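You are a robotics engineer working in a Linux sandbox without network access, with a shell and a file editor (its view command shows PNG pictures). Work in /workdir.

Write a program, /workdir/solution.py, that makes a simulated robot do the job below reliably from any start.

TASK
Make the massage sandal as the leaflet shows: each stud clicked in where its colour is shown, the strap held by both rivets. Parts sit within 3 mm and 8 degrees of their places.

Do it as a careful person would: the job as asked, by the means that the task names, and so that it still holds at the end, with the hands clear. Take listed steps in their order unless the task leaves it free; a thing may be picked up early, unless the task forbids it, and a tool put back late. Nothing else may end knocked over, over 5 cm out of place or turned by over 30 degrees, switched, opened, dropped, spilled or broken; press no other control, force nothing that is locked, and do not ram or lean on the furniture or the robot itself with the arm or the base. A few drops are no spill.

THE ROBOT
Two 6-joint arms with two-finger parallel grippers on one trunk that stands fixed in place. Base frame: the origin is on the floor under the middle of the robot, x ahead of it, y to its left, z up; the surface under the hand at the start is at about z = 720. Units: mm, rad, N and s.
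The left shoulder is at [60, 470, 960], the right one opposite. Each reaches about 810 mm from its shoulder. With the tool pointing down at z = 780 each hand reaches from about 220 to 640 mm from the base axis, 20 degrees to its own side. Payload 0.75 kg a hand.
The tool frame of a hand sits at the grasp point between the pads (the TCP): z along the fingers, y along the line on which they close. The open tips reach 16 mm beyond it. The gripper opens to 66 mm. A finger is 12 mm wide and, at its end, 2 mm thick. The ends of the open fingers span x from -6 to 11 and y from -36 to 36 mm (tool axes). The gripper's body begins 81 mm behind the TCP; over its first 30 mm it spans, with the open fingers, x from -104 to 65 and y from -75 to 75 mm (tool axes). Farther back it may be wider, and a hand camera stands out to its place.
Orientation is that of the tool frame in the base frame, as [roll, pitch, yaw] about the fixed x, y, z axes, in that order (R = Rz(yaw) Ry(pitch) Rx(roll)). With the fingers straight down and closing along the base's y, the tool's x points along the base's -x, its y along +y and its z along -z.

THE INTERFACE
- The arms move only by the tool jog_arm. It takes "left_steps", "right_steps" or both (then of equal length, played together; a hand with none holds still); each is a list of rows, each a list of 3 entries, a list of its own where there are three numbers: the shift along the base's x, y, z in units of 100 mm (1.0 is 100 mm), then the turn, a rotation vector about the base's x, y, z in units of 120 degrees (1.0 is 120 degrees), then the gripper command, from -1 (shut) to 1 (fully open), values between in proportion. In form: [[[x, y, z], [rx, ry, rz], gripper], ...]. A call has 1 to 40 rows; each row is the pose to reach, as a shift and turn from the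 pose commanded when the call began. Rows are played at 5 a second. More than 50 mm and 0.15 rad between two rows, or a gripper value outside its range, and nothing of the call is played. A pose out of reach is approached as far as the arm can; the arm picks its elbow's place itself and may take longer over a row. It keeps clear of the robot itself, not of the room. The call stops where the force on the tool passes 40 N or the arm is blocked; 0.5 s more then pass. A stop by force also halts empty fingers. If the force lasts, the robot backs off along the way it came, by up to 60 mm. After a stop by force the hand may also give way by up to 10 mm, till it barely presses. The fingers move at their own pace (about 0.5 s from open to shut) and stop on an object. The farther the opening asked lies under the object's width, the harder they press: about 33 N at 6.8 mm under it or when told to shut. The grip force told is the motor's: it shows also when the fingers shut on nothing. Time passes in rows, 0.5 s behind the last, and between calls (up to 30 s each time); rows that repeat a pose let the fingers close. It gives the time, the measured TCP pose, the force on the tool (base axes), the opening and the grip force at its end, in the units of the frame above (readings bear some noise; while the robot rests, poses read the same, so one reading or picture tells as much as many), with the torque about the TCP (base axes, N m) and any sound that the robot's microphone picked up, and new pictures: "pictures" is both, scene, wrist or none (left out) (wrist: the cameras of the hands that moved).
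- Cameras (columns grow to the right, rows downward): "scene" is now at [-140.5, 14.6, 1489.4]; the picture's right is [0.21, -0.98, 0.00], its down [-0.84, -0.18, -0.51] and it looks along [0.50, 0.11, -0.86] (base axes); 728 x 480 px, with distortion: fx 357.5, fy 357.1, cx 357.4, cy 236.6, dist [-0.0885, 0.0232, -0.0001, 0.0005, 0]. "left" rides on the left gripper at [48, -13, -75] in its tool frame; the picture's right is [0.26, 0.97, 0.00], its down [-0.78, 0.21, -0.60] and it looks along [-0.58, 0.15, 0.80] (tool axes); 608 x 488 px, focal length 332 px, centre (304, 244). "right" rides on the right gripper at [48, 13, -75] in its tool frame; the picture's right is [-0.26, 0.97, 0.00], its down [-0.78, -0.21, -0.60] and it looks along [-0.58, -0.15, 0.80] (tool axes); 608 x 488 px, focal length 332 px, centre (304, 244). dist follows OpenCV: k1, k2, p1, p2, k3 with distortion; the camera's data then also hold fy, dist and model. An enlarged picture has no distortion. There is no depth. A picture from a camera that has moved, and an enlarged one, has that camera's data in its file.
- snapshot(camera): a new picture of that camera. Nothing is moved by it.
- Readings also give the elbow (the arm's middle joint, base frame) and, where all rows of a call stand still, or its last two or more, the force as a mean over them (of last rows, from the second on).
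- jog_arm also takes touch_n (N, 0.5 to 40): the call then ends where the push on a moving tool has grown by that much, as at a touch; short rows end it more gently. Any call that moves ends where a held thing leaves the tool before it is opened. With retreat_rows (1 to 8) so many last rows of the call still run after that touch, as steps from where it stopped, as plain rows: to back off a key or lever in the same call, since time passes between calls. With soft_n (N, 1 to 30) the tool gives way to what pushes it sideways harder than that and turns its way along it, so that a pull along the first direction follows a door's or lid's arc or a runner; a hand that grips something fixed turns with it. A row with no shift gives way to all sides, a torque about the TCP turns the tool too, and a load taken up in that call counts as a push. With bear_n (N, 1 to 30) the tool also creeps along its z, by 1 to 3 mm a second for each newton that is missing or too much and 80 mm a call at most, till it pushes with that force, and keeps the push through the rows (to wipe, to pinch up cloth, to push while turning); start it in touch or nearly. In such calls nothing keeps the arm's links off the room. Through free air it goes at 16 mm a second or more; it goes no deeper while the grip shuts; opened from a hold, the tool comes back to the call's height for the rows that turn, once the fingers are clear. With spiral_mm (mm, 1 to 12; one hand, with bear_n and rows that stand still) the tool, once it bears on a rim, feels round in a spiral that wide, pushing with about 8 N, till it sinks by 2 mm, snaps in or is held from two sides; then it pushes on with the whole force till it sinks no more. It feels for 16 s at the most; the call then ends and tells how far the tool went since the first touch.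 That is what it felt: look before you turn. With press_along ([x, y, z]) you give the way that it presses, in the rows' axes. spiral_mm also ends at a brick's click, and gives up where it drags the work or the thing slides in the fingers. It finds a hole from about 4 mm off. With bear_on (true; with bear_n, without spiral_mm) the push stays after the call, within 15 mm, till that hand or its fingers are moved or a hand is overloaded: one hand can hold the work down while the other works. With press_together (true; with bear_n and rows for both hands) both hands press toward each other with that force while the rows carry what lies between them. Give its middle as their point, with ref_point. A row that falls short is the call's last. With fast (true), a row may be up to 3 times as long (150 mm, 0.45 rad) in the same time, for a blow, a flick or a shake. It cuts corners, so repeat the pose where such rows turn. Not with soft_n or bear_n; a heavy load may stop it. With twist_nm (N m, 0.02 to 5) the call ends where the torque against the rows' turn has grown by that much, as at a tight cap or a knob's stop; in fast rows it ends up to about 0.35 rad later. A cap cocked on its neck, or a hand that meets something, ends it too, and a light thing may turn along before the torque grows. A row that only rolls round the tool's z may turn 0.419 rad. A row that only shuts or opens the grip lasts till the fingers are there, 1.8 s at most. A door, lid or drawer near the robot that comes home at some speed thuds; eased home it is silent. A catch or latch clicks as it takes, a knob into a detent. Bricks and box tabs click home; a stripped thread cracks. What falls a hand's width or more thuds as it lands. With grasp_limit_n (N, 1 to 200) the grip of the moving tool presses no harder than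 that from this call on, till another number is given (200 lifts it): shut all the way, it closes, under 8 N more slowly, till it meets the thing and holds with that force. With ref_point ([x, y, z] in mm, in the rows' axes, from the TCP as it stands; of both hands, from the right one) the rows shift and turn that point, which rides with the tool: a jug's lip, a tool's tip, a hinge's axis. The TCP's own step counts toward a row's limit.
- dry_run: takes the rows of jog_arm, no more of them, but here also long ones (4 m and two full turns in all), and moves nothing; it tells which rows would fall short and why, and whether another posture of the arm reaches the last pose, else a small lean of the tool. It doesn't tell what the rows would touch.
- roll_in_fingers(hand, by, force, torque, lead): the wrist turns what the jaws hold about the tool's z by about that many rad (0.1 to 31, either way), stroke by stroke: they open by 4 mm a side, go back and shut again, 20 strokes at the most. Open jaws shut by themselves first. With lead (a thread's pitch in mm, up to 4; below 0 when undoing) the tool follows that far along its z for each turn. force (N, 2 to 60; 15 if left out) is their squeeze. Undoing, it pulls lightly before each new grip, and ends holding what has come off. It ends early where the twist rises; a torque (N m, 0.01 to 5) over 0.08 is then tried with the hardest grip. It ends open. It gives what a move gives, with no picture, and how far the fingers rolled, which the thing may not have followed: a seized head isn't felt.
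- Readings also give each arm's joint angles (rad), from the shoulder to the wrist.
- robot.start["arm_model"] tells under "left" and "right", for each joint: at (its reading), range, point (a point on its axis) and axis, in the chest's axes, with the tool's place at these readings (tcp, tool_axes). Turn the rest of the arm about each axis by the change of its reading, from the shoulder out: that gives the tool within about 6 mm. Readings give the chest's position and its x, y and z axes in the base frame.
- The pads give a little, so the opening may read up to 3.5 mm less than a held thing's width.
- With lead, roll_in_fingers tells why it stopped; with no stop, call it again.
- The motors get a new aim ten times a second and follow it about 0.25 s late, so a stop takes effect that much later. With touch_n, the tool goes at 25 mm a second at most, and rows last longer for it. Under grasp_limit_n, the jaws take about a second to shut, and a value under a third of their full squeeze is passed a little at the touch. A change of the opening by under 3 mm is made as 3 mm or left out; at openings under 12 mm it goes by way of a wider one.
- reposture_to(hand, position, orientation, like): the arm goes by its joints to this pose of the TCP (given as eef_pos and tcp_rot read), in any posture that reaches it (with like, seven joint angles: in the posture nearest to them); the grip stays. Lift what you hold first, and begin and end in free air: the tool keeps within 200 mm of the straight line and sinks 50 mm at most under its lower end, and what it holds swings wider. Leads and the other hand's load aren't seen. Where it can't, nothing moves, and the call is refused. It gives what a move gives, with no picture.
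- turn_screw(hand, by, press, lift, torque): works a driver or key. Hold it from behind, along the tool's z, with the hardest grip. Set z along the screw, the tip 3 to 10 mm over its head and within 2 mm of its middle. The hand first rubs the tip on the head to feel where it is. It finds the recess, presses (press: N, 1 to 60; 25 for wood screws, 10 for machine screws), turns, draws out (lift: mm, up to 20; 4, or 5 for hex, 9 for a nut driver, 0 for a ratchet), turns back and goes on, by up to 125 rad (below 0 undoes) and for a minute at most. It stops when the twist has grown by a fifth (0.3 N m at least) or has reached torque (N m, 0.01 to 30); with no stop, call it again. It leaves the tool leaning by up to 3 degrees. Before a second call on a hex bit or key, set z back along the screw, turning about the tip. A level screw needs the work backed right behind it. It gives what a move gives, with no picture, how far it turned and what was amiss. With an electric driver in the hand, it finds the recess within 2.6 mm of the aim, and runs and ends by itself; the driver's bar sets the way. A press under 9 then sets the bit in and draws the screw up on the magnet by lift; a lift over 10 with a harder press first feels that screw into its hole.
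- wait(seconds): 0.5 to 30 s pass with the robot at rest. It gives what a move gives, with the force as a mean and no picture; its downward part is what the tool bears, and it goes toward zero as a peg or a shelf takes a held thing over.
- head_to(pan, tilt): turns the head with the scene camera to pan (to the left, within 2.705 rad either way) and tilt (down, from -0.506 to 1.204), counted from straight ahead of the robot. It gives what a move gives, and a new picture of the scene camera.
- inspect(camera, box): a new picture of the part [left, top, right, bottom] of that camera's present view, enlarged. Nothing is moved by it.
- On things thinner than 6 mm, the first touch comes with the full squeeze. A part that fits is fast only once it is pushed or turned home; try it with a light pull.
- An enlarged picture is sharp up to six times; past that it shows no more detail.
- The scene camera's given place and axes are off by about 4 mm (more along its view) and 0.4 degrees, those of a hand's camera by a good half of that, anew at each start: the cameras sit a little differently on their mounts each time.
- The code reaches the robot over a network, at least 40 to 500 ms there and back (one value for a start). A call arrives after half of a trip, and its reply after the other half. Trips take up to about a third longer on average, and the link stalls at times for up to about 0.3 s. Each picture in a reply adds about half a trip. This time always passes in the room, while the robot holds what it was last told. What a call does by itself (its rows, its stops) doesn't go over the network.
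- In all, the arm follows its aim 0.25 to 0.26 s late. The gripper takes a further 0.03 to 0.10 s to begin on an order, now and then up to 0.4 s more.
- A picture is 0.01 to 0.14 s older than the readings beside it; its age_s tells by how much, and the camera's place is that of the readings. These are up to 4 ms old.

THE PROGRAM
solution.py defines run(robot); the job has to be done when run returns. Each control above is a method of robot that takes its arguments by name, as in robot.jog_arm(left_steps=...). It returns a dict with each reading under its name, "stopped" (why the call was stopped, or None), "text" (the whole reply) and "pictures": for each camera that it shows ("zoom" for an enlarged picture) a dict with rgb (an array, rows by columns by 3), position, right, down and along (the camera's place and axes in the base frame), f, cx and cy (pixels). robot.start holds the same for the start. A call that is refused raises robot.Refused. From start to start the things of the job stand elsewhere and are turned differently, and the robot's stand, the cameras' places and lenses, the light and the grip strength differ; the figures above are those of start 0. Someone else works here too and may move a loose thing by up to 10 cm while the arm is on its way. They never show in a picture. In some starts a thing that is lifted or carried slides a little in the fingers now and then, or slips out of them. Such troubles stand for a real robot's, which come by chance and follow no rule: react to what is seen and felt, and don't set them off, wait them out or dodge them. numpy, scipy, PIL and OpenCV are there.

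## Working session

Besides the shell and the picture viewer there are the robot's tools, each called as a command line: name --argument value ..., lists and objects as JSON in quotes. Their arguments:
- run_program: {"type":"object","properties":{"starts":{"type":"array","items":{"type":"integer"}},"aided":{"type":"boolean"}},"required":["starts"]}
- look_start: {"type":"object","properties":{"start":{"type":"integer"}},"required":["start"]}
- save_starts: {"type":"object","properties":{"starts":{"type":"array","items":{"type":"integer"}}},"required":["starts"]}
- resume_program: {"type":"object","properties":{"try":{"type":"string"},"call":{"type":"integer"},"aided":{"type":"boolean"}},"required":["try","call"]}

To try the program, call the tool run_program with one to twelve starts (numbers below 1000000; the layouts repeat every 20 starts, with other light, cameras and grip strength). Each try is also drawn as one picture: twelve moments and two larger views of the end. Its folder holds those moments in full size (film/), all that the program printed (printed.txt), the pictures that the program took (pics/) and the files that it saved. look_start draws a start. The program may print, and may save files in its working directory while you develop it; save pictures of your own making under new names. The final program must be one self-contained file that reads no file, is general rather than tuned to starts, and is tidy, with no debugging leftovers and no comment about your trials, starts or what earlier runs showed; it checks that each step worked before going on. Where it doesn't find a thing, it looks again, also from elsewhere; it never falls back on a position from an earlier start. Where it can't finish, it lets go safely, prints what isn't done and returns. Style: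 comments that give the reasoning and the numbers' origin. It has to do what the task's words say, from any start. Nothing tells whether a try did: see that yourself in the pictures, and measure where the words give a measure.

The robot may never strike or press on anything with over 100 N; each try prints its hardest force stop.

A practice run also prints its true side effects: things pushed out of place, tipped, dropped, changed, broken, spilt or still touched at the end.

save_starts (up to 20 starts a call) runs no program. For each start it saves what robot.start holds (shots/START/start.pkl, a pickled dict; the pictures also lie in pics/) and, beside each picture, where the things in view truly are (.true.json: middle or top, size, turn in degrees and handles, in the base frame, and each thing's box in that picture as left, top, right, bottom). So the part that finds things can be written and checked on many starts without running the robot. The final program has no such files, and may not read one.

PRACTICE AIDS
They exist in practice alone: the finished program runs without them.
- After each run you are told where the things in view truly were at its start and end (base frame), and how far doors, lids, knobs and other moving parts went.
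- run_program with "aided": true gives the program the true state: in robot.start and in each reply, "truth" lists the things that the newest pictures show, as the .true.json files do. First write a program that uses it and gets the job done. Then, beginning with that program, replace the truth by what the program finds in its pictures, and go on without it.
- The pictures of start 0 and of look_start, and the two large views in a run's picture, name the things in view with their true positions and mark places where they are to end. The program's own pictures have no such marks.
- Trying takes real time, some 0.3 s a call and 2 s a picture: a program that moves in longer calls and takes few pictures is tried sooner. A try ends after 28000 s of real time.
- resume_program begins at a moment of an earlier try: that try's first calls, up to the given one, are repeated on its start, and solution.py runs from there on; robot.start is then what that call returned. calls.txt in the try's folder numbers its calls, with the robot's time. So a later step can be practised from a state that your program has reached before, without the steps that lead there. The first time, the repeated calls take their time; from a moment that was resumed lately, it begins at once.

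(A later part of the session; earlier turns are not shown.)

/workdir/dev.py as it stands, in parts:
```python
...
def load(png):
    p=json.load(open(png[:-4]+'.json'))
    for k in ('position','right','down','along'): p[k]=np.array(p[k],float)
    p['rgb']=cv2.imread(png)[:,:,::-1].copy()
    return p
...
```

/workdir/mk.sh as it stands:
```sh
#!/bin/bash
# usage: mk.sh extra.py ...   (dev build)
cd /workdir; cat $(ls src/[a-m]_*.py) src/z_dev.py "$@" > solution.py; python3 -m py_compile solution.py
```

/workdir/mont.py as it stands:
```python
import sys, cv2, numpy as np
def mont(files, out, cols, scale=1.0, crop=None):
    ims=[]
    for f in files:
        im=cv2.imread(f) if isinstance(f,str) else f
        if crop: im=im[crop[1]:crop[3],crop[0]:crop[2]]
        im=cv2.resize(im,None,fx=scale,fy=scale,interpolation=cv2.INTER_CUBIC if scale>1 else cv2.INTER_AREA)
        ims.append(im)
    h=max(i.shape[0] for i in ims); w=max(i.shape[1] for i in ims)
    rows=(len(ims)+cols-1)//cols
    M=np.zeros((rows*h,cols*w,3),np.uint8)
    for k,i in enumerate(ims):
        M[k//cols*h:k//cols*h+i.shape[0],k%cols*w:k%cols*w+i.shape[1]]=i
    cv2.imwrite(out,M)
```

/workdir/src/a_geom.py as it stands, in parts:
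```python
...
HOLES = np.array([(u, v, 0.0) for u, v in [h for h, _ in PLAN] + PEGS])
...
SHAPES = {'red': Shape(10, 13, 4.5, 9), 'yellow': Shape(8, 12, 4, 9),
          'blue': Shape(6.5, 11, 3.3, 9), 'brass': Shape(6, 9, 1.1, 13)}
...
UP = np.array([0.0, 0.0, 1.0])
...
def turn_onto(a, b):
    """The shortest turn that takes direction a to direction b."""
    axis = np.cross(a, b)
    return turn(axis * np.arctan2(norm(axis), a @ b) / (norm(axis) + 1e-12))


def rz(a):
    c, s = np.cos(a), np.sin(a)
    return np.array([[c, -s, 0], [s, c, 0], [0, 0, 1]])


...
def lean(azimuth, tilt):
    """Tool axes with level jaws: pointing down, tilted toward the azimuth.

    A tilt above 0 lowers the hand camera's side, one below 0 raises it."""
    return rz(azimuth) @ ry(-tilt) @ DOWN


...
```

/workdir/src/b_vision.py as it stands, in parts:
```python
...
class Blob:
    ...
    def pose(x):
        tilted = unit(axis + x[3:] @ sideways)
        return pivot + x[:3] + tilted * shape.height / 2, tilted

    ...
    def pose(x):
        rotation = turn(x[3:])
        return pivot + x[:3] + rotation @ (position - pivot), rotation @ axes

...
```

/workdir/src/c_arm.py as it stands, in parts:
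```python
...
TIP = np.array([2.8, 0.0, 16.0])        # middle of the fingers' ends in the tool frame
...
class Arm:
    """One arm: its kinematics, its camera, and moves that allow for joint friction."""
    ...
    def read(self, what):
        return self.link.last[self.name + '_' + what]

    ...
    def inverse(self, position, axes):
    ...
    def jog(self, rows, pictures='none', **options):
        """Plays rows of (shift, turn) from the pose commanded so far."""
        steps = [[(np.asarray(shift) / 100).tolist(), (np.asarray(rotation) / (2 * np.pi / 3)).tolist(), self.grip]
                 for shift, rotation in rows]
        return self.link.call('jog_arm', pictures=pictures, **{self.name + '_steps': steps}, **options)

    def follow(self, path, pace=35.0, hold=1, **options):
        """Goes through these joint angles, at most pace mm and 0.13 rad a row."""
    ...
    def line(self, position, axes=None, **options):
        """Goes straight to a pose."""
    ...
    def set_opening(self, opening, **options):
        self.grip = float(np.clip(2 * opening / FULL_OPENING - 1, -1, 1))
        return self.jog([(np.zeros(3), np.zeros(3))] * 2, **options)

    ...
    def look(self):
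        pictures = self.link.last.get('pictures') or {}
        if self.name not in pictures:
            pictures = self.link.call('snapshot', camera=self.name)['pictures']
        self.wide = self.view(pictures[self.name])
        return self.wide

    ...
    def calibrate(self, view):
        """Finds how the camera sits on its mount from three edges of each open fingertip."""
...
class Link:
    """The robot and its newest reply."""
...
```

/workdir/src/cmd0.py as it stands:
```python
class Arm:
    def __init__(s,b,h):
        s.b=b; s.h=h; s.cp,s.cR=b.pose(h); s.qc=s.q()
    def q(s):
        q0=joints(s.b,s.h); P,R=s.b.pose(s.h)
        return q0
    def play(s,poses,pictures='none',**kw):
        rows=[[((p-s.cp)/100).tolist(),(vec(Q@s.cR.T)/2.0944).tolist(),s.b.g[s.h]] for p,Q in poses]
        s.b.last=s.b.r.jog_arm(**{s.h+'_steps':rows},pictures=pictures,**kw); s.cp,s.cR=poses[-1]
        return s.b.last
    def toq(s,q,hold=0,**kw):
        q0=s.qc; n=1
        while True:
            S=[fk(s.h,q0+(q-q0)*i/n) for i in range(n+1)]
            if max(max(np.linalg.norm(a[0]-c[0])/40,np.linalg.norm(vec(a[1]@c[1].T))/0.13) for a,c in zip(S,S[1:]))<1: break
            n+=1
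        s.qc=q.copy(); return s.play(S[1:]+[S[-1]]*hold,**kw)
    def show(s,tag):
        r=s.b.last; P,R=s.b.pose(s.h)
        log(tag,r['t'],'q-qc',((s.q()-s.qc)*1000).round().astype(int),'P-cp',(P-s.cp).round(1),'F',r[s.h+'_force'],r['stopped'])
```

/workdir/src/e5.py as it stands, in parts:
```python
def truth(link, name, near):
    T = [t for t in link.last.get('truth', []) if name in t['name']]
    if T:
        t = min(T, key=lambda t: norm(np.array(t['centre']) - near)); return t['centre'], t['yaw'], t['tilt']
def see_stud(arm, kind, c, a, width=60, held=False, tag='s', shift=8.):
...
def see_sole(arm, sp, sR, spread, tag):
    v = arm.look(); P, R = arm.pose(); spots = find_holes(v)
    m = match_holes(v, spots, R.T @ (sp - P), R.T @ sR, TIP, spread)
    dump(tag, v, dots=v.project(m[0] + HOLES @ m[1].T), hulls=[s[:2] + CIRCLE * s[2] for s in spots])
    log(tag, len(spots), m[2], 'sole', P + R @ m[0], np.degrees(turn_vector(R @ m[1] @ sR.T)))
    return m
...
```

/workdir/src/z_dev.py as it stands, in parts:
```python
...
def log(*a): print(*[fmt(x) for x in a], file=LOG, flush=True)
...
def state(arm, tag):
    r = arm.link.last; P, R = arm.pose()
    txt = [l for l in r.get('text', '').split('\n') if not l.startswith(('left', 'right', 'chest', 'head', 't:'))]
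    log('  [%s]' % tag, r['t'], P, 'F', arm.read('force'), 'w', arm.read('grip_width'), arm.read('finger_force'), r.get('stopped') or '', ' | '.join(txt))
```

```bash
cd /workdir && cat src/c_arm.py src/z_dev.py src/e5.py m.py
```

```text
# ---------------------------------------------------------------- the arm
# Link lengths and joint ranges are those of robot.start['arm_model']. The left arm
# mirrors the right one. Joints: waist, shoulder, elbow, forearm roll, wrist, hand roll.
UPPER_ARM, FOREARM, HAND, CRANK = 305.9, 300.0, 199.8, 0.1974
# The ranges less a margin for sag. The wrist stays bent one way, because near
# straight the two rolls line up and the arm cannot follow a pose.
LOWEST = np.array([-2.9, -1.7, 0.55, -2.85, 0.38, -2.9])
HIGHEST = np.array([2.9, 1.17, 3.0, 2.85, 2.1, 2.9])
TIP = np.array([2.8, 0.0, 16.0])        # middle of the fingers' ends in the tool frame
TIP_HALF = 4.6                          # half of their width there
FULL_OPENING = 66.0


def finger_hull(side, opening):
    """Corners of one finger's wedge in the tool frame."""
    inner = opening / 2
    return np.array([(x, side * (inner + y), z) for x, y, z in [
        (-1.8, 0, 16), (7.4, 0, 16), (-1.8, 2, 16), (7.4, 2, 16),
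        (-24, 2, -45), (27, 2, -45), (-22, 28, -45), (24, 28, -45)]])


class Arm:
    """One arm: its kinematics, its camera, and moves that allow for joint friction."""

    def __init__(self, link, name):
        self.link, self.name = link, name
        self.side = 1 if name == 'left' else -1
        self.shoulder = np.array(link.last['arm_model'][name]['point'][1]) + link.last['chest position']
        self.grip = 1.0
        # A joint follows only once its aim leads it by about this much (rad), so a
        # reversal needs twice that extra. lead holds where in this band each joint is.
        self.band = np.array([0.003, 0.015, 0.006, 0.005, 0.005, 0.005])
        self.lead = np.zeros(6)
        self.mount = np.zeros(3)

    def read(self, what):
        return self.link.last[self.name + '_' + what]

    def pose(self):
        return np.array(self.read('eef_pos')), Rotation.from_euler('xyz', self.read('tcp_rot')).as_matrix()

    def joints(self):
        return np.delete(self.read('joint angles'), 2)

    def forward(self, q):
        waist = rz(-self.side * q[0])
        forearm = waist @ ry(q[1] + q[2])
        axes = forearm @ rz(-self.side * q[3]) @ ry(q[4]) @ rz(-self.side * q[5])
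        return (self.shoulder + UPPER_ARM * (waist @ ry(q[1] + CRANK))[:, 2]
                + FOREARM * forearm[:, 2] + HAND * axes[:, 2]), axes

    def inverse(self, position, axes):
        wrist = position - HAND * axes[:, 2] - self.shoulder
        bend = np.arccos(np.clip((wrist @ wrist - UPPER_ARM ** 2 - FOREARM ** 2) / (2 * UPPER_ARM * FOREARM), -1, 1))
        azimuth = np.arctan2(wrist[1], wrist[0])
        upper = (np.arctan2(norm(wrist[:2]), wrist[2])
                 - np.arctan2(FOREARM * np.sin(bend), UPPER_ARM + FOREARM * np.cos(bend)))
        m = (rz(azimuth) @ ry(upper + bend)).T @ axes
        return np.array([-self.side * azimuth, upper - CRANK, bend + CRANK,
                         -self.side * np.arctan2(m[1, 2], m[0, 2]), np.arccos(np.clip(m[2, 2], -1, 1)),
                         -self.side * np.arctan2(m[2, 1], -m[2, 0])])

    def slack(self, position, axes):
        """How far (rad) the joints stay inside their ranges at this pose."""
        q = self.inverse(position, axes)
        return min((q - LOWEST).min(), (HIGHEST - q).min())

    def jog(self, rows, pictures='none', **options):
        """Plays rows of (shift, turn) from the pose commanded so far."""
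        steps = [[(np.asarray(shift) / 100).tolist(), (np.asarray(rotation) / (2 * np.pi / 3)).tolist(), self.grip]
                 for shift, rotation in rows]
        return self.link.call('jog_arm', pictures=pictures, **{self.name + '_steps': steps}, **options)

    def follow(self, path, pace=35.0, hold=1, **options):
        """Goes through these joint angles, at most pace mm and 0.13 rad a row."""
        start = self.inverse(*self.pose())
        aims, lead, last = [start], self.lead.copy(), start
        for q in path:
            moved = np.abs(q - last) > 0.0015
            lead = np.where(moved, np.sign(q - last) * self.band, lead)
            last = np.where(moved, q, last)
            aims.append(q + lead - self.lead)
        poses = [self.forward(start)]
        for a, b in zip(aims, aims[1:]):
            count = 1
            while True:
                part = [self.forward(a + (b - a) * k / count) for k in range(count + 1)]
                longest = max(max(norm(p[0] - n[0]) / pace, norm(turn_vector(n[1] @ p[1].T)) / 0.13)
                              for p, n in zip(part, part[1:]))
                if longest <= 1:
                    break
                count = max(count + 1, int(count * longest))
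            poses += part[1:]
        poses += poses[-1:] * hold
        for k in range(0, len(poses) - 1, 40):
            origin, axes = poses[k]
            rest = options if k + 41 >= len(poses) else dict(options, pictures='none')
            reply = self.jog([(p - origin, turn_vector(a @ axes.T)) for p, a in poses[k + 1:k + 41]], **rest)
            if reply['stopped']:
                break
        went = self.inverse(*self.pose()) - start
        near = np.clip(self.lead + aims[-1] - start - went, -self.band, self.band)
        self.lead = np.where((np.abs(went) > 0.004) | (len(path) > 1), lead, near)
        return reply

    def line(self, position, axes=None, **options):
        """Goes straight to a pose."""
        here, now = self.pose()
        swing = np.zeros(3) if axes is None else turn_vector(axes @ now.T)
        count = int(max(norm(position - here) / 30, norm(swing) / 0.12)) + 1
        path = [self.inverse(here + (position - here) * k / count, turn(swing * k / count) @ now)
                for k in range(1, count + 1)]
        if np.any(path < LOWEST - 0.16) or np.any(path > HIGHEST + 0.12) or (
                np.abs(np.diff([self.inverse(here, now)] + path, axis=0)).max() > 1):
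            raise Failed('the %s arm cannot go that way' % self.name)
        return self.follow(path, **options)

    def set_opening(self, opening, **options):
        self.grip = float(np.clip(2 * opening / FULL_OPENING - 1, -1, 1))
        return self.jog([(np.zeros(3), np.zeros(3))] * 2, **options)

    def view(self, picture):
        """A picture of the hand's camera as a view in the tool frame."""
        position, axes = self.pose()
        return View(picture, axes.T @ (picture['position'] - position) + self.mount, axes.T @ camera_axes(picture))

    def look(self):
        pictures = self.link.last.get('pictures') or {}
        if self.name not in pictures:
            pictures = self.link.call('snapshot', camera=self.name)['pictures']
        self.wide = self.view(pictures[self.name])
        return self.wide

    def look_at(self, point, width):
        """An enlarged view that is width mm wide round a point of the tool frame."""
        half = np.clip(width * self.wide.scale(point) / 608, 1 / 6, 0.98) * self.wide.size / 2
        middle = np.clip(self.wide.project(point), half, self.wide.size - half)
        box = np.r_[middle - half, middle + half].astype(int).tolist()
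        return self.view(self.link.call('inspect', camera=self.name, box=box)['pictures']['zoom'])

    def fingers(self, view, sides=(-1, 1)):
        return [view.project(finger_hull(s, self.read('grip_width'))) for s in sides]

    def calibrate(self, view):
        """Finds how the camera sits on its mount from three edges of each open fingertip."""
        y = self.read('grip_width') / 2
        edges = np.array([[(x, s * (y + d), z) for x, d, z in edge] for s in (-1, 1) for edge in (
            ((7.37, 3.76, 15.92), (9.77, 9.16, 3.92)), ((-1.83, 0, 15.92), (7.37, 0, 15.92)),
            ((-1.83, 0, 15.92), (-7.38, 1.65, 0.92)))])
        inside = np.array([(TIP[0], s * (y + 2), 5) for s in (-1, 1) for _ in range(3)])
        light = np.log(cv2.GaussianBlur(view.rgb.mean(2), (0, 0), 0.7) + 25)

        def lines(shift):
            ends = view.project(edges - shift)
            outward = (ends[:, 1] - ends[:, 0])[:, ::-1] * [1, -1]
            outward *= np.sign((outward * (ends.mean(1) - view.project(inside - shift))).sum(1))[:, None]
            return ends, outward / norm(outward)[:, None]

        shift = np.zeros(3)
        for reach in (22, 12, 6, 3):
            ends, outward = lines(shift)
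            along = ends[:, :1] + (ends[:, 1:] - ends[:, :1]) * np.linspace(0.15, 0.9, 10)[:, None]
            steps = np.arange(-reach, reach, 0.25)
            rise = np.gradient(view.sample(along[:, :, None] + outward[:, None, None] * steps[:, None], light), axis=2)
            rise = cv2.blur(rise.reshape(60, -1), (5, 1)).reshape(rise.shape)
            found = along + outward[:, None] * steps[rise.argmax(2)][..., None]
            clear = rise.max(2) > 0.015

            def residuals(x):
                ends, outward = lines(x)
                return ((found - ends[:, :1]) * outward[:, None]).sum(2)[clear] / 0.4

            if clear.sum() < 30:
                return False
            shift, r = solve(residuals, shift, np.full(3, 2.5))
        if (np.abs(r) < 2).sum() < 42:
            return False
        self.mount = self.mount + shift
        return True


class Link:
    """The robot and its newest reply."""

    def __init__(self, robot):
        self.robot, self.last = robot, dict(robot.start)

    def call(self, control, **arguments):
        reply = getattr(self.robot, control)(**arguments)
        # A picture of an earlier moment must not pass for a new one.
        self.last = {**self.last, 'pictures': {}, **reply}
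        return reply


# ---- development only
import pickle, time
LOG = open('log.txt', 'w')
def fmt(x):
    if isinstance(x, np.ndarray): return np.round(x.astype(float), 2).tolist()
    if isinstance(x, (float, np.floating)): return round(float(x), 2)
    return x
def log(*a): print(*[fmt(x) for x in a], file=LOG, flush=True)
COUNT = [0]
def dump(tag, view, studs=(), dots=(), hulls=()):
    COUNT[0] += 1
    im = np.ascontiguousarray(view.rgb[..., ::-1].astype(np.uint8))
    for shape, c, a in studs:
        for p in silhouette(view, shape, c, a):
            cv2.polylines(im, [cv2.convexHull(np.int32(p * 16))], True, (255, 255, 255), 1, cv2.LINE_AA, 4)
    for h in hulls: cv2.polylines(im, [cv2.convexHull(np.int32(h))], True, (255, 0, 255), 1)
    for d in dots: cv2.circle(im, tuple(np.int32(np.array(d[:2]) * 16).tolist()), 20, (0, 255, 0), -1, cv2.LINE_AA, 4)
    cv2.putText(im, '%d %s' % (COUNT[0], tag), (4, 16), 0, .55, (0, 255, 255), 1, cv2.LINE_AA)
    cv2.imwrite('d%03d_%s.jpg' % (COUNT[0], tag), im)
def state(arm, tag):
    r = arm.link.last; P, R = arm.pose()
    txt = [l for l in r.get('text', '').split('\n') if not l.startswith(('left', 'right', 'chest', 'head', 't:'))]
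    log('  [%s]' % tag, r['t'], P, 'F', arm.read('force'), 'w', arm.read('grip_width'), arm.read('finger_force'), r.get('stopped') or '', ' | '.join(txt))
def truth(link, name, near):
    T = [t for t in link.last.get('truth', []) if name in t['name']]
    if T:
        t = min(T, key=lambda t: norm(np.array(t['centre']) - near)); return t['centre'], t['yaw'], t['tilt']
def see_stud(arm, kind, c, a, width=60, held=False, tag='s', shift=8.):
    sh = SHAPES[kind]
    v = arm.look_at(c, width); sc = v.scale(c)
    hid = arm.fingers(v, (-arm.side,) if held else (-1, 1))
    B = min(find_blobs(v, kind, sc, hid), key=lambda b: norm(b.middle - v.project(c)))
    mid = c - a * sh.height / 2
    c = c + v.origin + v.ray(B.middle) * v.f / sc - mid
    c, a, m = fit_stud(B, sh, c, a, shift)
    dump(tag, v, [(sh, c, a)], B.rim[~B.cut], hid)
    log(tag, c, a, 'misfit', m, 'iou', B.overlap(sh, c, a))
    return c, a
def see_sole(arm, sp, sR, spread, tag):
    v = arm.look(); P, R = arm.pose(); spots = find_holes(v)
    m = match_holes(v, spots, R.T @ (sp - P), R.T @ sR, TIP, spread)
    dump(tag, v, dots=v.project(m[0] + HOLES @ m[1].T), hulls=[s[:2] + CIRCLE * s[2] for s in spots])
    log(tag, len(spots), m[2], 'sole', P + R @ m[0], np.degrees(turn_vector(R @ m[1] @ sR.T)))
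    return m
def run(robot):
    link = Link(robot); L, A = Arm(link, 'left'), Arm(link, 'right')
    log('calib', A.calibrate(A.look()), A.mount)
    L.line(np.array([300., 500, 1000]))
    kind = 'yellow'; sh = SHAPES[kind]
    a = heading(np.radians(-88)); c = np.array([434., -305, 738]) + a * 1.5
    t = np.radians(-37); R = lean(np.radians(92), t)
    # head middle in the tool frame when the low tip corner is on the board
    corner = TIP + [-TIP_HALF, 0, 0]
    up = R.T @ UP; at = R.T @ a
    want = corner + up * sh.radius + at * (2 * TIP_HALF * np.cos(t) + 1.0)
    A.grip = 0.0
    A.follow([A.inverse(c - R @ want + UP * 110, R)]); state(A, 'above')
    A.line(c - R @ want + UP * 55, R, pictures='wrist'); state(A, 'h55')
    for hgt in (25, 8):
        A.look(); P, Rn = A.pose()
        ct, at_ = see_stud(A, kind, Rn.T @ (c - P), Rn.T @ a, 70)
        c = P + Rn @ ct; a = Rn @ at_; log('world', c, a)
        R = lean(np.arctan2(-a[1], -a[0]), t); T = c - R @ want + UP * hgt
        A.line(T, R); state(A, 'h%d' % hgt); log('err', A.pose()[0] - T, A.lead * 1000)
    P, Rn = A.pose(); ct, at_ = see_stud(A, kind, Rn.T @ (c - P), Rn.T @ a, 50); c = P + Rn @ ct; a = Rn @ at_; log('world', c, a)
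    T = c - R @ want - UP * 4
    A.line(T, R, pace=8); state(A, 'down'); log('err', A.pose()[0] - T)
    P, Rn = A.pose(); ct, at_ = see_stud(A, kind, Rn.T @ (c - P), Rn.T @ a, 50); log('want', want, 'diff', Rn @ (ct - want))
    A.set_opening(0); state(A, 'shut')
    A.line(A.pose()[0] + UP * 80); state(A, 'lift')
    ct, at_ = see_stud(A, kind, ct * [1, 0, 1], at_, 45, True, 'held', 4.)
    log('theta', np.degrees(np.arctan2(at_[0], at_[2])))
    sp = np.array([472., 0, 754]); sR = rz(-np.pi / 2); k = 8
    R = lean(1.5, np.radians(53)); tip = ct + at_ * sh.stem
    T = sp + sR @ HOLES[k] - R @ tip
    A.follow([A.inverse(T + UP * 100, R)]); A.line(T + UP * 45, R, pictures='wrist'); state(A, 'hover')
    spread = np.array([8, 8, 8, .06, .06, .06])
    for hgt in (20, 8, 3):
        p, ax, seen = see_sole(A, sp, sR, spread, 'sole'); P, Rn = A.pose()
        ct, at_ = see_stud(A, kind, ct, at_, 45, True, 'held', 4.); tip = ct + at_ * sh.stem
        log('tip in sole', ax.T @ (tip - p) - HOLES[k], 'axis', ax.T @ at_)
        true = rz(-np.pi / 2) @ ax.T
        fix = turn_onto(true @ at_, -UP); R = fix @ Rn
        T = P + true @ (p + ax @ HOLES[k]) + UP * hgt - fix @ true @ tip
        sp, sR = P + Rn @ p, Rn @ ax; spread = np.array([3, 3, 3, .03, .03, .03])
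        A.line(T, R, pictures='wrist'); state(A, 'h%d' % hgt); log('err', A.pose()[0] - T, A.lead * 1000)
    def check(tag):
        p, ax, seen = see_sole(A, sp, sR, spread * 2, tag)
        c2, a2 = see_stud(A, kind, ct, at_, 45, True, 'held', 4.)
        log('tip in sole', ax.T @ (tip - p) - HOLES[k], 'axis', ax.T @ at_, truth(link, kind, sp + sR @ HOLES[k]), truth(link, 'sole', sp))
    check('pre')
    Z = [(np.zeros(3), np.zeros(3))]
    A.jog(Z * 5, bear_n=20, spiral_mm=4, press_along=[0, 0, -1], pictures='wrist'); state(A, 'spiral'); check('post')
    A.set_opening(34); state(A, 'open')
    A.line(A.pose()[0] + UP * 50, pictures='both'); state(A, 'up'); log(truth(link, kind, sp + sR @ HOLES[k]))
import sys,glob,os
from mont import mont
# m.py run cols scale pattern...
d=sys.argv[1]
if d=='-': d=sorted(glob.glob('runs/*'))[-1]
elif not os.path.isdir(d): d=sorted(glob.glob('runs/*'+d+'*'))[-1]
fs=[]
for p in sys.argv[4:]:
    if p.isdigit(): p='d%03d_*.jpg'%int(p)
    if '-' in p and p.replace('-','').isdigit():
        a,b=map(int,p.split('-')); fs+=[f for k in range(a,b+1) for f in sorted(glob.glob(d+'/d%03d_*.jpg'%k))]
    else: fs+=sorted(glob.glob(d+'/'+p))
print(len(fs),d); mont(fs,'v/a.png',int(sys.argv[2]),float(sys.argv[3]))
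```

```bash
cd /workdir && cat runs/008_start1/log.txt | cut -c1-260; ls runs/008_start1 runs/008_start1/pics | head -90; cat runs/008_start1/calls.txt | cut -c1-140 | head -50
```

```text
calib True [2.56, -1.53, -1.54]
  [above] 6.7 [431.8, -294.8, 855.5] F [0.4, 0.5, 1.3] w 33.1 0.1  
  [h55] 8.1 [432.4, -288.4, 798.6] F [0.0, -0.3, 2.1] w 33.1 0.1  
s [-17.53, -4.22, 61.33] [0.82, -0.02, 0.57] misfit 0.07 iou 0.98
world [437.55, -311.31, 739.14] [0.06, -1.0, 0.04]
  [h25] 9.9 [438.1, -295.7, 770.5] F [0.6, 0.3, 1.7] w 33.1 0.0  
err [1.59, -0.89, 0.49] [-3.0, 15.0, 6.0, -5.0, -5.0, 5.0]
s [-6.94, 1.25, 33.73] [0.82, -0.01, 0.57] misfit 0.08 iou 0.97
world [437.76, -310.38, 739.33] [0.06, -1.0, 0.04]
  [h8] 12.0 [437.1, -292.8, 753.0] F [-3.5, -2.7, 3.0] w 33.1 0.0  
err [0.42, 1.08, -0.19] [3.0, 15.0, -6.0, -5.0, -5.0, 5.0]
s [4.96, 0.37, 22.53] [0.83, -0.0, 0.56] misfit 0.06 iou 0.98
world [438.01, -310.35, 738.05] [0.07, -1.0, 0.06]
  [down] 13.8 [438.3, -292.3, 749.8] F [-15.1, -7.2, 21.6] w 31.2 0.1  
err [1.36, 1.55, 9.89]
s [7.25, 1.12, 20.33] [0.83, -0.02, 0.56] misfit 0.07 iou 0.98
want [9.68, -0.0, 14.63] diff [-0.95, -1.58, -6.01]
  [shut] 15.7 [442.6, -292.8, 749.6] F [-4.1, -0.9, 16.2] w 14.2 32.4  
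  [lift] 17.5 [433.4, -296.6, 819.1] F [0.5, -0.7, -1.6] w 14.2 33.1  
held [6.53, -0.84, 20.24] [0.84, 0.01, 0.55] misfit 0.11 iou 0.96
theta 56.9
  [hover] 23.7 [454.4, -89.5, 830.9] F [0.4, -0.2, 1.6] w 14.2 33.0  
sole 11 [np.int64(15), np.int64(7), np.int64(13), np.int64(14), np.int64(12), np.int64(6), np.int64(11), np.int64(5), np.int64(10), np.int64(4), np.int64(3)] sole [466.94, 3.53, 758.22] [1.09, 1.6, 1.07]
held [5.67, -1.17, 22.81] [0.86, 0.04, 0.52] misfit 0.44 iou 0.88
tip in sole [-1.07, 2.79, 46.78] axis [0.11, -0.01, -0.99]
  [h20] 25.6 [448.7, -93.5, 804.8] F [1.1, 0.5, 1.5] w 14.2 33.1  
err [-2.56, -0.01, 2.37] [-3.0, 15.0, 6.0, 5.0, 5.0, -5.0]
sole 9 [np.int64(9), np.int64(8), np.int64(15), np.int64(7), np.int64(13), np.int64(14), np.int64(12), np.int64(6)] sole [468.82, 3.95, 760.17] [0.38, -0.31, -0.09]
held [5.44, -1.24, 23.81] [0.87, 0.05, 0.49] misfit 0.51 iou 0.85
tip in sole [-0.03, -3.58, 20.62] axis [0.03, -0.02, -1.0]
  [h8] 27.4 [451.7, -94.4, 791.0] F [-3.3, -1.0, 2.7] w 14.2 33.6  
err [-0.09, -0.04, -0.55] [-3.0, 15.0, -6.0, 5.0, 5.0, -5.0]
sole 6 [np.int64(9), np.int64(15), np.int64(8), np.int64(7), np.int64(13)] sole [469.5, 3.75, 760.87] [0.04, -0.08, -0.02]
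held [4.93, -1.38, 24.85] [0.88, 0.05, 0.47] misfit 0.57 iou 0.81
tip in sole [-0.74, -0.2, 6.85] axis [0.02, 0.0, -1.0]
  [h3] 29.3 [453.1, -95.0, 786.9] F [-3.4, -1.8, 2.8] w 14.2 32.7  
err [1.19, 0.67, 0.15] [-3.0, 15.0, -6.0, 5.0, 5.0, -5.0]
pre 5 [np.int64(9), np.int64(8), np.int64(7), np.int64(15)] sole [469.81, 3.55, 760.92] [0.13, -0.07, 0.15]
held [4.47, -1.59, 25.22] [0.86, 0.03, 0.5] misfit 0.69 iou 0.79
tip in sole [-0.76, 0.97, 3.34] axis [0.0, 0.0, -1.0] ([453.0, -89.0, 768.0], -78.0, 8) ([472.0, 0.0, 742.0], -90.0, 0)
  [spiral] 48.8 [454.7, -89.2, 774.8] F [0.0, -0.4, 2.9] w 14.2 32.6 stopped in row 5 (right hand): it sank and bears again, or is held from two sides; the commanded pose is now the measured one the right tool went since the first touch: [0.7, 5.7, -8.1] | sto
runs/008_start1:
calls.txt
d001_s.jpg
d002_s.jpg
d003_s.jpg
d004_s.jpg
d005_held.jpg
d006_sole.jpg
d007_held.jpg
d008_sole.jpg
d009_held.jpg
d010_sole.jpg
d011_held.jpg
d012_pre.jpg
d013_held.jpg
film
film.png
log.txt
pics
printed.txt
solution.py

runs/008_start1/pics:
000_left.json
000_left.png
000_right.json
000_right.png
000_scene.json
000_scene.png
004_right.json
004_right.png
005_zoom.json
005_zoom.png
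007_right.json
007_right.png
008_zoom.json
008_zoom.png
011_zoom.json
011_zoom.png
013_zoom.json
013_zoom.png
017_zoom.json
017_zoom.png
019_right.json
019_right.png
021_zoom.json
021_zoom.png
022_right.json
022_right.png
023_zoom.json
023_zoom.png
024_right.json
024_right.png
025_zoom.json
025_zoom.png
026_right.json
026_right.png
028_zoom.json
028_zoom.png
029_right.json
029_right.png
1 2.5 s jog_arm
2 6.7 s jog_arm
3 8.1 s jog_arm
4 8.6 s inspect
5 9.9 s jog_arm
6 10.2 s snapshot
7 10.6 s inspect
8 12.0 s jog_arm
9 12.3 s inspect
10 13.8 s jog_arm
11 14.1 s inspect
12 15.7 s jog_arm
13 17.5 s jog_arm
14 17.7 s inspect
15 22.1 s jog_arm
16 23.7 s jog_arm
17 24.2 s inspect
18 25.6 s jog_arm
19 26.1 s inspect
20 27.4 s jog_arm
21 27.9 s inspect
22 29.3 s jog_arm
23 29.8 s inspect
24 48.8 s jog_arm
```

View /workdir/start0/pics/000_scene.png

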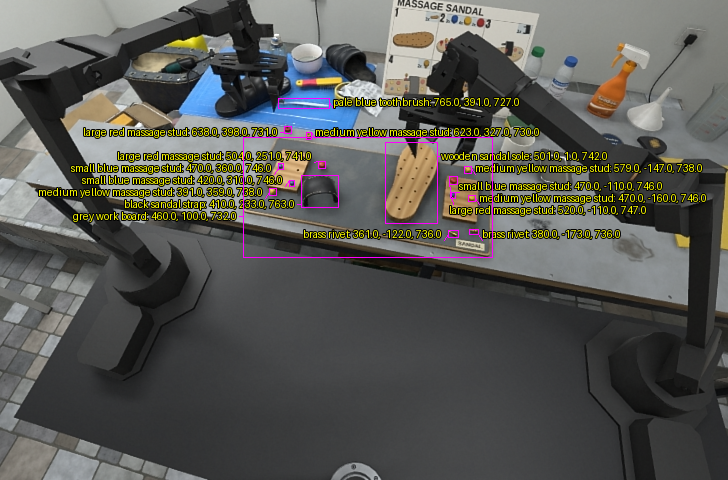

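```bash
cd /workdir && python3 m.py 008 3 0.8 3-5 7 13 && ls runs/008_start1/film
```

```text
5 runs/008_start1
00_0s.png
01_7s.png
02_7s.png
03_12s.png
04_17s.png
05_17s.png
06_24s.png
07_24s.png
08_29s.png
09_49s.png
10_49s.png
11_49s.png
```

View /workdir/v/a.png

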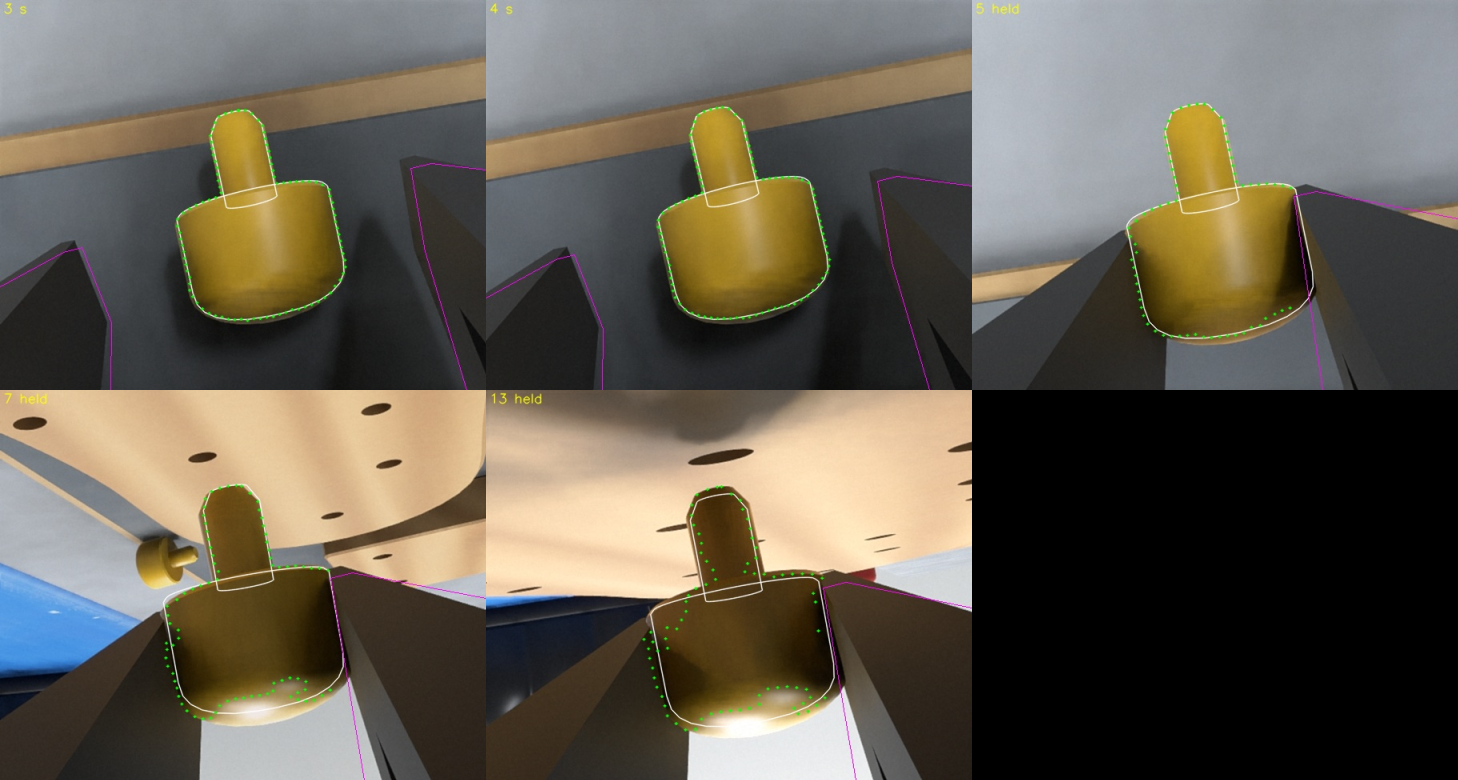

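```bash
cd /workdir && python3 -c "
import json,glob
for f in sorted(glob.glob('shots/1/pics/*scene*true.json')):
    for t in (lambda d: d if isinstance(d,list) else d.get('things',d))(json.load(open(f))): print(t)
"; python3 -c "
from PIL import Image
im=Image.open('/workdir/runs/008_start1/film/03_12s.png'); print(im.size)"
```

```text
{'name': 'wooden sandal sole', 'centre': [472.0, 0.0, 742.0], 'size': [276.0, 108.0, 24.0], 'yaw': -90.0, 'tilt': 0, 'foot_top_z': [730.0, 754.0], 'box': [263, 169, 375, 212]}
{'name': 'black sandal strap', 'centre': [339.0, 54.0, 763.0], 'size': [75.0, 91.0, 66.0], 'yaw': -18.0, 'tilt': 0, 'foot_top_z': [730.0, 796.0], 'box': [278, 214, 324, 257]}
{'name': 'large red massage stud', 'centre': [420.0, 210.0, 747.0], 'size': [20.0, 20.0, 22.0], 'yaw': -90.0, 'tilt': 0, 'foot_top_z': [736.0, 758.0], 'box': [228, 212, 237, 221]}
{'name': 'medium yellow massage stud', 'centre': [370.0, 260.0, 746.0], 'size': [16.0, 16.0, 21.0], 'yaw': -90.0, 'tilt': 0, 'foot_top_z': [736.0, 757.0], 'box': [206, 233, 214, 240]}
{'name': 'small blue massage stud', 'centre': [420.0, -210.0, 746.0], 'size': [13.0, 13.0, 20.0], 'yaw': -90.0, 'tilt': 0, 'foot_top_z': [736.0, 756.0], 'box': [405, 194, 411, 200]}
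{'name': 'large red massage stud', 'centre': [540.0, -210.0, 740.0], 'size': [20.0, 20.0, 22.0], 'yaw': 88.0, 'tilt': 90, 'foot_top_z': [726.0, 754.0], 'box': [395, 159, 403, 168]}
{'name': 'medium yellow massage stud', 'centre': [537.0, 178.0, 738.0], 'size': [16.0, 16.0, 21.0], 'yaw': -80.0, 'tilt': 90, 'foot_top_z': [728.0, 748.0], 'box': [244, 176, 251, 184]}
{'name': 'small blue massage stud', 'centre': [384.0, 155.0, 736.0], 'size': [13.0, 13.0, 20.0], 'yaw': 49.0, 'tilt': 90, 'foot_top_z': [728.0, 744.0], 'box': [253, 226, 261, 234]}
{'name': 'medium yellow massage stud', 'centre': [517.0, -245.0, 738.0], 'size': [16.0, 16.0, 21.0], 'yaw': -35.0, 'tilt': 90, 'foot_top_z': [728.0, 748.0], 'box': [410, 166, 418, 173]}
{'name': 'large red massage stud', 'centre': [488.0, 319.0, 741.0], 'size': [20.0, 20.0, 22.0], 'yaw': 81.0, 'tilt': 0, 'foot_top_z': [730.0, 752.0], 'box': [186, 196, 194, 204]}
{'name': 'medium yellow massage stud', 'centre': [434.0, -305.0, 738.0], 'size': [16.0, 16.0, 21.0], 'yaw': 5.0, 'tilt': 90, 'foot_top_z': [728.0, 748.0], 'box': [439, 189, 448, 195]}
{'name': 'small blue massage stud', 'centre': [420.0, 260.0, 746.0], 'size': [13.0, 13.0, 20.0], 'yaw': -90.0, 'tilt': 0, 'foot_top_z': [736.0, 756.0], 'box': [208, 215, 215, 222]}
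{'name': 'brass rivet', 'centre': [335.0, -180.0, 736.0], 'size': [12.0, 12.0, 22.0], 'yaw': 5.0, 'tilt': 90, 'foot_top_z': [728.0, 744.0], 'box': [398, 228, 407, 233]}
{'name': 'brass rivet', 'centre': [310.0, -242.0, 736.0], 'size': [12.0, 12.0, 22.0], 'yaw': 19.0, 'tilt': 90, 'foot_top_z': [728.0, 744.0], 'box': [426, 234, 436, 241]}
{'name': 'grey work board', 'centre': [410.0, 0.0, 732.0], 'size': [640.0, 280.0, 25.0], 'yaw': -90.0, 'tilt': 0, 'foot_top_z': [720.0, 745.0], 'box': [184, 161, 466, 284]}
(640, 400)
```

View /workdir/runs/008_start1/film/03_12s.png

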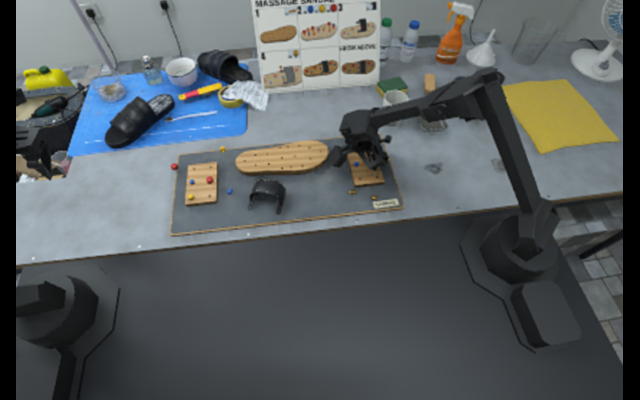

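View /workdir/runs/008_start1/pics/007_right.png

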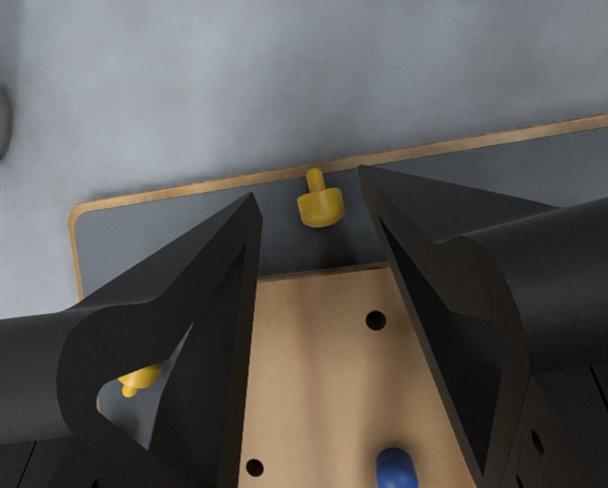

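```bash
cd /workdir && python3 - <<'E'
s=open('src/e5.py').read()
head=s[:s.index('def run(robot)')]
open('src/eh.py','w').write(head)
E
mkdir -p exp && mv src/e[0-9]*.py src/eh.py exp/ 2>/dev/null; ls src exp
cat > exp/e6.py <<'E'
def run(robot):
    link = Link(robot); L, A = Arm(link, 'left'), Arm(link, 'right')
    log('calib', A.calibrate(A.look()), A.mount)
    L.line(np.array([300., 500, 1000]))
    kind = 'blue'; sh = SHAPES[kind]
    a = -UP; c = np.array([420., -210, 745])
    R = lean(0.6, 0.0)
    want = TIP + [0, 0, 0.0]
    A.grip = -0.1
    A.follow([A.inverse(c - R @ want + UP * 110, R)]); state(A, 'above')
    A.line(c - R @ want + UP * 50, R, pictures='wrist'); state(A, 'h50')
    for hgt in (22, 8):
        A.look(); P, Rn = A.pose()
        ct, at_ = see_stud(A, kind, Rn.T @ (c - P), Rn.T @ a, 60)
        c = P + Rn @ ct; log('world', c, Rn @ at_)
        T = c - R @ want + UP * hgt
        A.line(T, R); state(A, 'h%d' % hgt); log('err', A.pose()[0] - T, A.lead * 1000)
    P, Rn = A.pose(); ct, at_ = see_stud(A, kind, Rn.T @ (c - P), Rn.T @ a, 50); c = P + Rn @ ct; log('world', c)
    T = c - R @ want - UP * 6
    A.line(T, R, pace=8); state(A, 'down'); log('err', A.pose()[0] - T)
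    P, Rn = A.pose(); ct, at_ = see_stud(A, kind, Rn.T @ (c - P), Rn.T @ a, 50); log('want', want, 'diff', Rn @ (ct - want))
    A.set_opening(0); state(A, 'shut')
    A.line(A.pose()[0] + UP * 25, pace=8); state(A, 'lift')
    A.line(A.pose()[0] + [0, 70, 40]); state(A, 'lift')
    ct, at_ = see_stud(A, kind, ct * [1, 0, 1], np.array([0, 0, 1.]), 45, True, 'held', 2.)
    at_ = np.array([0, 0, 1.]); ct[1] = 0
    sp = np.array([472., 0, 754]); sR = rz(-np.pi / 2); k = 5
    tip = ct + at_ * sh.stem
    T = sp + sR @ HOLES[k] - R @ tip
    A.line(T + UP * 60, R); A.line(T + UP * 35, R, pictures='wrist'); state(A, 'hover')
    spread = np.array([8, 8, 8, .06, .06, .06])
    def check(tag):
        p, ax, seen = see_sole(A, sp, sR, spread * 2, tag)
        log('tip in sole', ax.T @ (tip - p) - HOLES[k], 'axis', ax.T @ at_, truth(link, kind, sp + sR @ HOLES[k]), truth(link, 'sole', sp))
        return p, ax
    for hgt in (15, 6, 2, -3, -7, -11):
        p, ax = check('sole'); P, Rn = A.pose()
        true = rz(-np.pi / 2) @ ax.T
        fix = turn_onto(true @ at_, -UP) if hgt > 10 else np.eye(3); R = fix @ Rn
        T = P + true @ (p + ax @ HOLES[k]) + UP * hgt - fix @ true @ tip
        sp, sR = P + Rn @ p, Rn @ ax; spread = np.array([3, 3, 3, .03, .03, .03])
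        A.line(T, R, pictures='wrist', pace=5); state(A, 'h%d' % hgt); log('err', A.pose()[0] - T, A.lead * 1000)
    Z = [(np.zeros(3), np.zeros(3))]
    check('pre')
    for k2 in range(8):
        A.jog([(-UP * 3, np.zeros(3))] + [(-UP * 6, np.zeros(3))] * 2, pictures='wrist'); state(A, 'push'); check('push')
        if 'click' in link.last['text'] or link.last['stopped']: break
    log(link.last['text']); log(list(link.last.keys()))
    A.set_opening(30); state(A, 'open')
    A.line(A.pose()[0] + UP * 70, pictures='both'); state(A, 'up'); log(truth(link, kind, sp + sR @ HOLES[k]))
E
sed -i 's/log(tag, len(spots), m\[2\]/log(tag, len(spots), len(m[2])/' exp/eh.py
./mk.sh exp/eh.py exp/e6.py
```

```text
exp:
e1.py
e2.py
e3.py
e4.py
e5.py
eh.py

src:
a_geom.py
b_vision.py
base0.py
c_arm.py
cmd0.py
kin0.py
z_dev.py
```

run_program --starts '[1]' --aided true

```text
start 1: the program crashed; ended at 19 s after 15 calls; force stops 0; side effects: massage stud2 is still touched; picture: runs/009_start1/film.png
truly, at the start (base frame, mm): wooden sandal sole middle [472.0, 0.0, 742.0], turned -90.0 degrees; black sandal strap middle [339.0, 54.0, 763.0], turned -18.0 degrees; large red massage stud middle [420.0, 210.0, 747.0], turned -90.0 degrees; medium yellow massage stud middle [370.0, 260.0, 746.0], turned -90.0 degrees; small blue massage stud middle [420.0, -210.0, 746.0], turned -90.0 degrees; large red massage stud middle [540.0, -210.0, 740.0], turned 88.0 degrees; medium yellow massage stud middle [537.0, 178.0, 738.0], turned -80.0 degrees; small blue massage stud middle [384.0, 155.0, 736.0], turned 49.0 degrees; medium yellow massage stud middle [517.0, -245.0, 738.0], turned -35.0 degrees; large red massage stud middle [488.0, 319.0, 741.0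], turned 81.0 degrees; medium yellow massage stud middle [434.0, -305.0, 738.0], turned 5.0 degrees; small blue massage stud middle [420.0, 260.0, 746.0], turned -90.0 degrees; brass rivet middle [335.0, -180.0, 736.0], turned 5.0 degrees; brass rivet middle [310.0, -242.0, 736.0], turned 19.0 degrees; grey work board middle [410.0, 0.0, 732.0], turned -90.0 degrees
truly, at the end (base frame, mm): wooden sandal sole middle [470.0, -1.0, 742.0], turned -90.0 degrees; black sandal strap middle [338.0, 53.0, 763.0], turned -19.0 degrees; large red massage stud middle [419.0, 209.0, 747.0], turned -90.0 degrees; medium yellow massage stud middle [370.0, 259.0, 746.0], turned -90.0 degrees; small blue massage stud middle [416.0, -144.0, 800.0], turned -94.0 degrees; large red massage stud middle [537.0, -211.0, 740.0], turned 87.0 degrees; medium yellow massage stud middle [537.0, 176.0, 738.0], turned -80.0 degrees; small blue massage stud middle [383.0, 155.0, 737.0], turned 49.0 degrees; medium yellow massage stud middle [515.0, -247.0, 738.0], turned -35.0 degrees; large red massage stud middle [488.0, 318.0, 741.0], turned 81.0 degrees; medium yellow massage stud middle [432.0, -306.0, 738.0], turned 5.0 degrees; small blue massage stud middle [420.0, 259.0, 746.0], turned -90.0 degrees; brass rivet middle [333.0, -180.0, 736.0], turned 5.0 degrees; brass rivet middle [308.0, -242.0, 736.0], turned 18.0 degrees; grey work board middle [408.0, -1.0, 732.0], turned -90.0 degrees; cream brush cup middle [610.0, -370.0, 768.0], turned -90.0 degrees
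Traceback (most recent call last):
  File "solution.py", line 645, in run
    A.line(T + UP * 60, R); A.line(T + UP * 35, R, pictures='wrist'); state(A, 'hover')
    ~~~~~~^^^^^^^^^^^^^^^^
  File "solution.py", line 492, in line
    raise Failed('the %s arm cannot go that way' % self.name)
<run_path>.Failed: the right arm cannot go that way
```

```bash
cd /workdir && cat $(ls -d runs/* | tail -1)/log.txt | cut -c1-330
```

```text
calib True [2.56, -1.53, -1.54]
  [above] 4.9 [421.3, -210.7, 870.1] F [4.5, 3.2, -1.2] w 30.0 0.1  
  [h50] 6.6 [419.0, -211.5, 816.0] F [0.9, 0.1, 2.4] w 30.0 0.1  
s [-6.33, -4.4, 82.21] [-0.38, 0.06, 0.92] misfit 0.04 iou 0.98
world [426.79, -210.92, 733.8] [0.28, 0.27, -0.92]
  [h22] 8.7 [429.9, -210.5, 771.1] F [-3.4, -2.5, 2.3] w 30.0 0.0  
err [0.8, -1.16, -0.7] [-3.0, 15.0, -6.0, -5.0, -5.0, 5.0]
s [4.49, 1.74, 29.8] [-0.32, -0.09, 0.94] misfit 0.18 iou 0.95
world [425.28, -211.58, 741.29] [0.32, 0.1, -0.94]
  [h8] 10.8 [427.1, -207.9, 764.2] F [0.4, 0.4, 2.5] w 30.0 0.0  
err [-0.49, 2.1, -1.09] [3.0, 15.0, 6.0, 5.0, -5.0, -5.0]
s [4.39, -2.04, 22.09] [-0.26, -0.12, 0.96] misfit 0.26 iou 0.93
world [424.56, -212.03, 742.11]
  [down] 12.6 [428.0, -208.3, 760.5] F [-6.0, -2.8, 24.3] w 29.8 0.1  
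err [1.12, 2.15, 8.39]
s [4.94, -1.16, 18.62] [-0.26, -0.09, 0.96] misfit 0.27 iou 0.93
want [2.8, 0.0, 16.0] diff [-1.1, -2.15, -2.64]
  [shut] 14.4 [429.0, -207.9, 760.9] F [-6.8, -2.2, 20.9] w 11.2 33.3  
  [lift] 16.6 [427.0, -211.2, 776.0] F [3.6, 2.0, -3.0] w 11.2 32.9  
  [lift] 18.2 [425.2, -142.3, 814.6] F [-4.2, -3.9, -0.8] w 11.2 32.7  
held [7.35, -0.58, 17.4] [-0.07, 0.05, 1.0] misfit 0.28 iou 0.93
```

```bash
cd /workdir && mv src/base0.py src/cmd0.py src/kin0.py exp/ && cat > lay.py <<'E'
import json,glob,numpy as np
def things(s):
    out={}
    for f in sorted(glob.glob('shots/%d/pics/*true.json'%s)):
        d=json.load(open(f)); d=d if isinstance(d,list) else d.get('things',d)
        for t in d: out[(t['name'],tuple(t['centre']))]=t
    return list(out.values())
if __name__=='__main__':
    import matplotlib; matplotlib.use('Agg')
E
python3 - <<'E'
import sys; sys.path.insert(0,'/workdir')
import cv2,numpy as np
from lay import things
W=np.full((5*300,4*480,3),255,np.uint8)
for s in range(20):
    ox,oy=(s%4)*480,(s//4)*300
    P=lambda x,y:(int(ox+240-y*0.45),int(oy+295-(x-200)*0.55*0.82))
    def box(c,sz,yaw,col):
        a=np.radians(yaw); u=np.array([np.cos(a),np.sin(a)]); v=np.array([-u[1],u[0]])
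        pts=[P(*(np.array(c[:2])+i*u*sz[0]/2+j*v*sz[1]/2)) for i,j in[(1,1),(1,-1),(-1,-1),(-1,1)]]
        cv2.polylines(W,[np.int32(pts)],True,col,1,cv2.LINE_AA); return u
    for sy in(470,-470):
        for r,col in((585,(200,200,200)),(690,(230,230,230))):
            pts=[P(60+r*np.cos(a),sy+r*np.sin(a)) for a in np.linspace(-1.3,1.3,200) if abs(sy+r*np.sin(a))<520 and 60+r*np.cos(a)>200]
            cv2.polylines(W,[np.int32(pts)],False,col,1)
    for t in things(s):
        n=t['name'];c=t['centre']
        if 'board' in n:
            box(c,t['size'],t['yaw'],(120,120,120))
            for sg in(1,-1): box([c[0]+10,c[1]+sg*235],[130,80],0,(100,160,200))
        elif 'sole' in n:
            u=box(c,t['size'],t['yaw'],(0,110,200)); cv2.line(W,P(*c[:2]),P(*(np.array(c[:2])+u*130)),(0,110,200),1)
            cv2.putText(W,'%d'%t['tilt'],P(*c[:2]),0,.4,(0,0,0))
        elif 'strap' in n: box(c,t['size'],t['yaw'],(0,0,0)); cv2.putText(W,'%d'%t['tilt'],P(*c[:2]),0,.4,(0,0,0))
        elif 'stud' in n or 'rivet' in n:
            col=(0,0,255) if 'red' in n else (0,200,230) if 'yellow' in n else (255,0,0) if 'blue' in n else (0,120,90)
            k='' if 80<t['tilt']<100 else 'R' if t['tilt']<5 and c[2]>744 else 'S' if t['tilt']<5 else str(t['tilt'])
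            cv2.circle(W,P(*c[:2]),4,col,-1); cv2.putText(W,k,tuple(np.add(P(*c[:2]),(4,4)).tolist()),0,.35,(0,0,0))
        else: box(c,t['size'],t['yaw'],(200,0,200))
    cv2.putText(W,str(s),(ox+4,oy+20),0,.7,(0,0,0),2); cv2.rectangle(W,(ox,oy),(ox+480,oy+300),(0,0,0))
cv2.imwrite('/workdir/v/lay.png',W)
E
```

```text
(no output)
```

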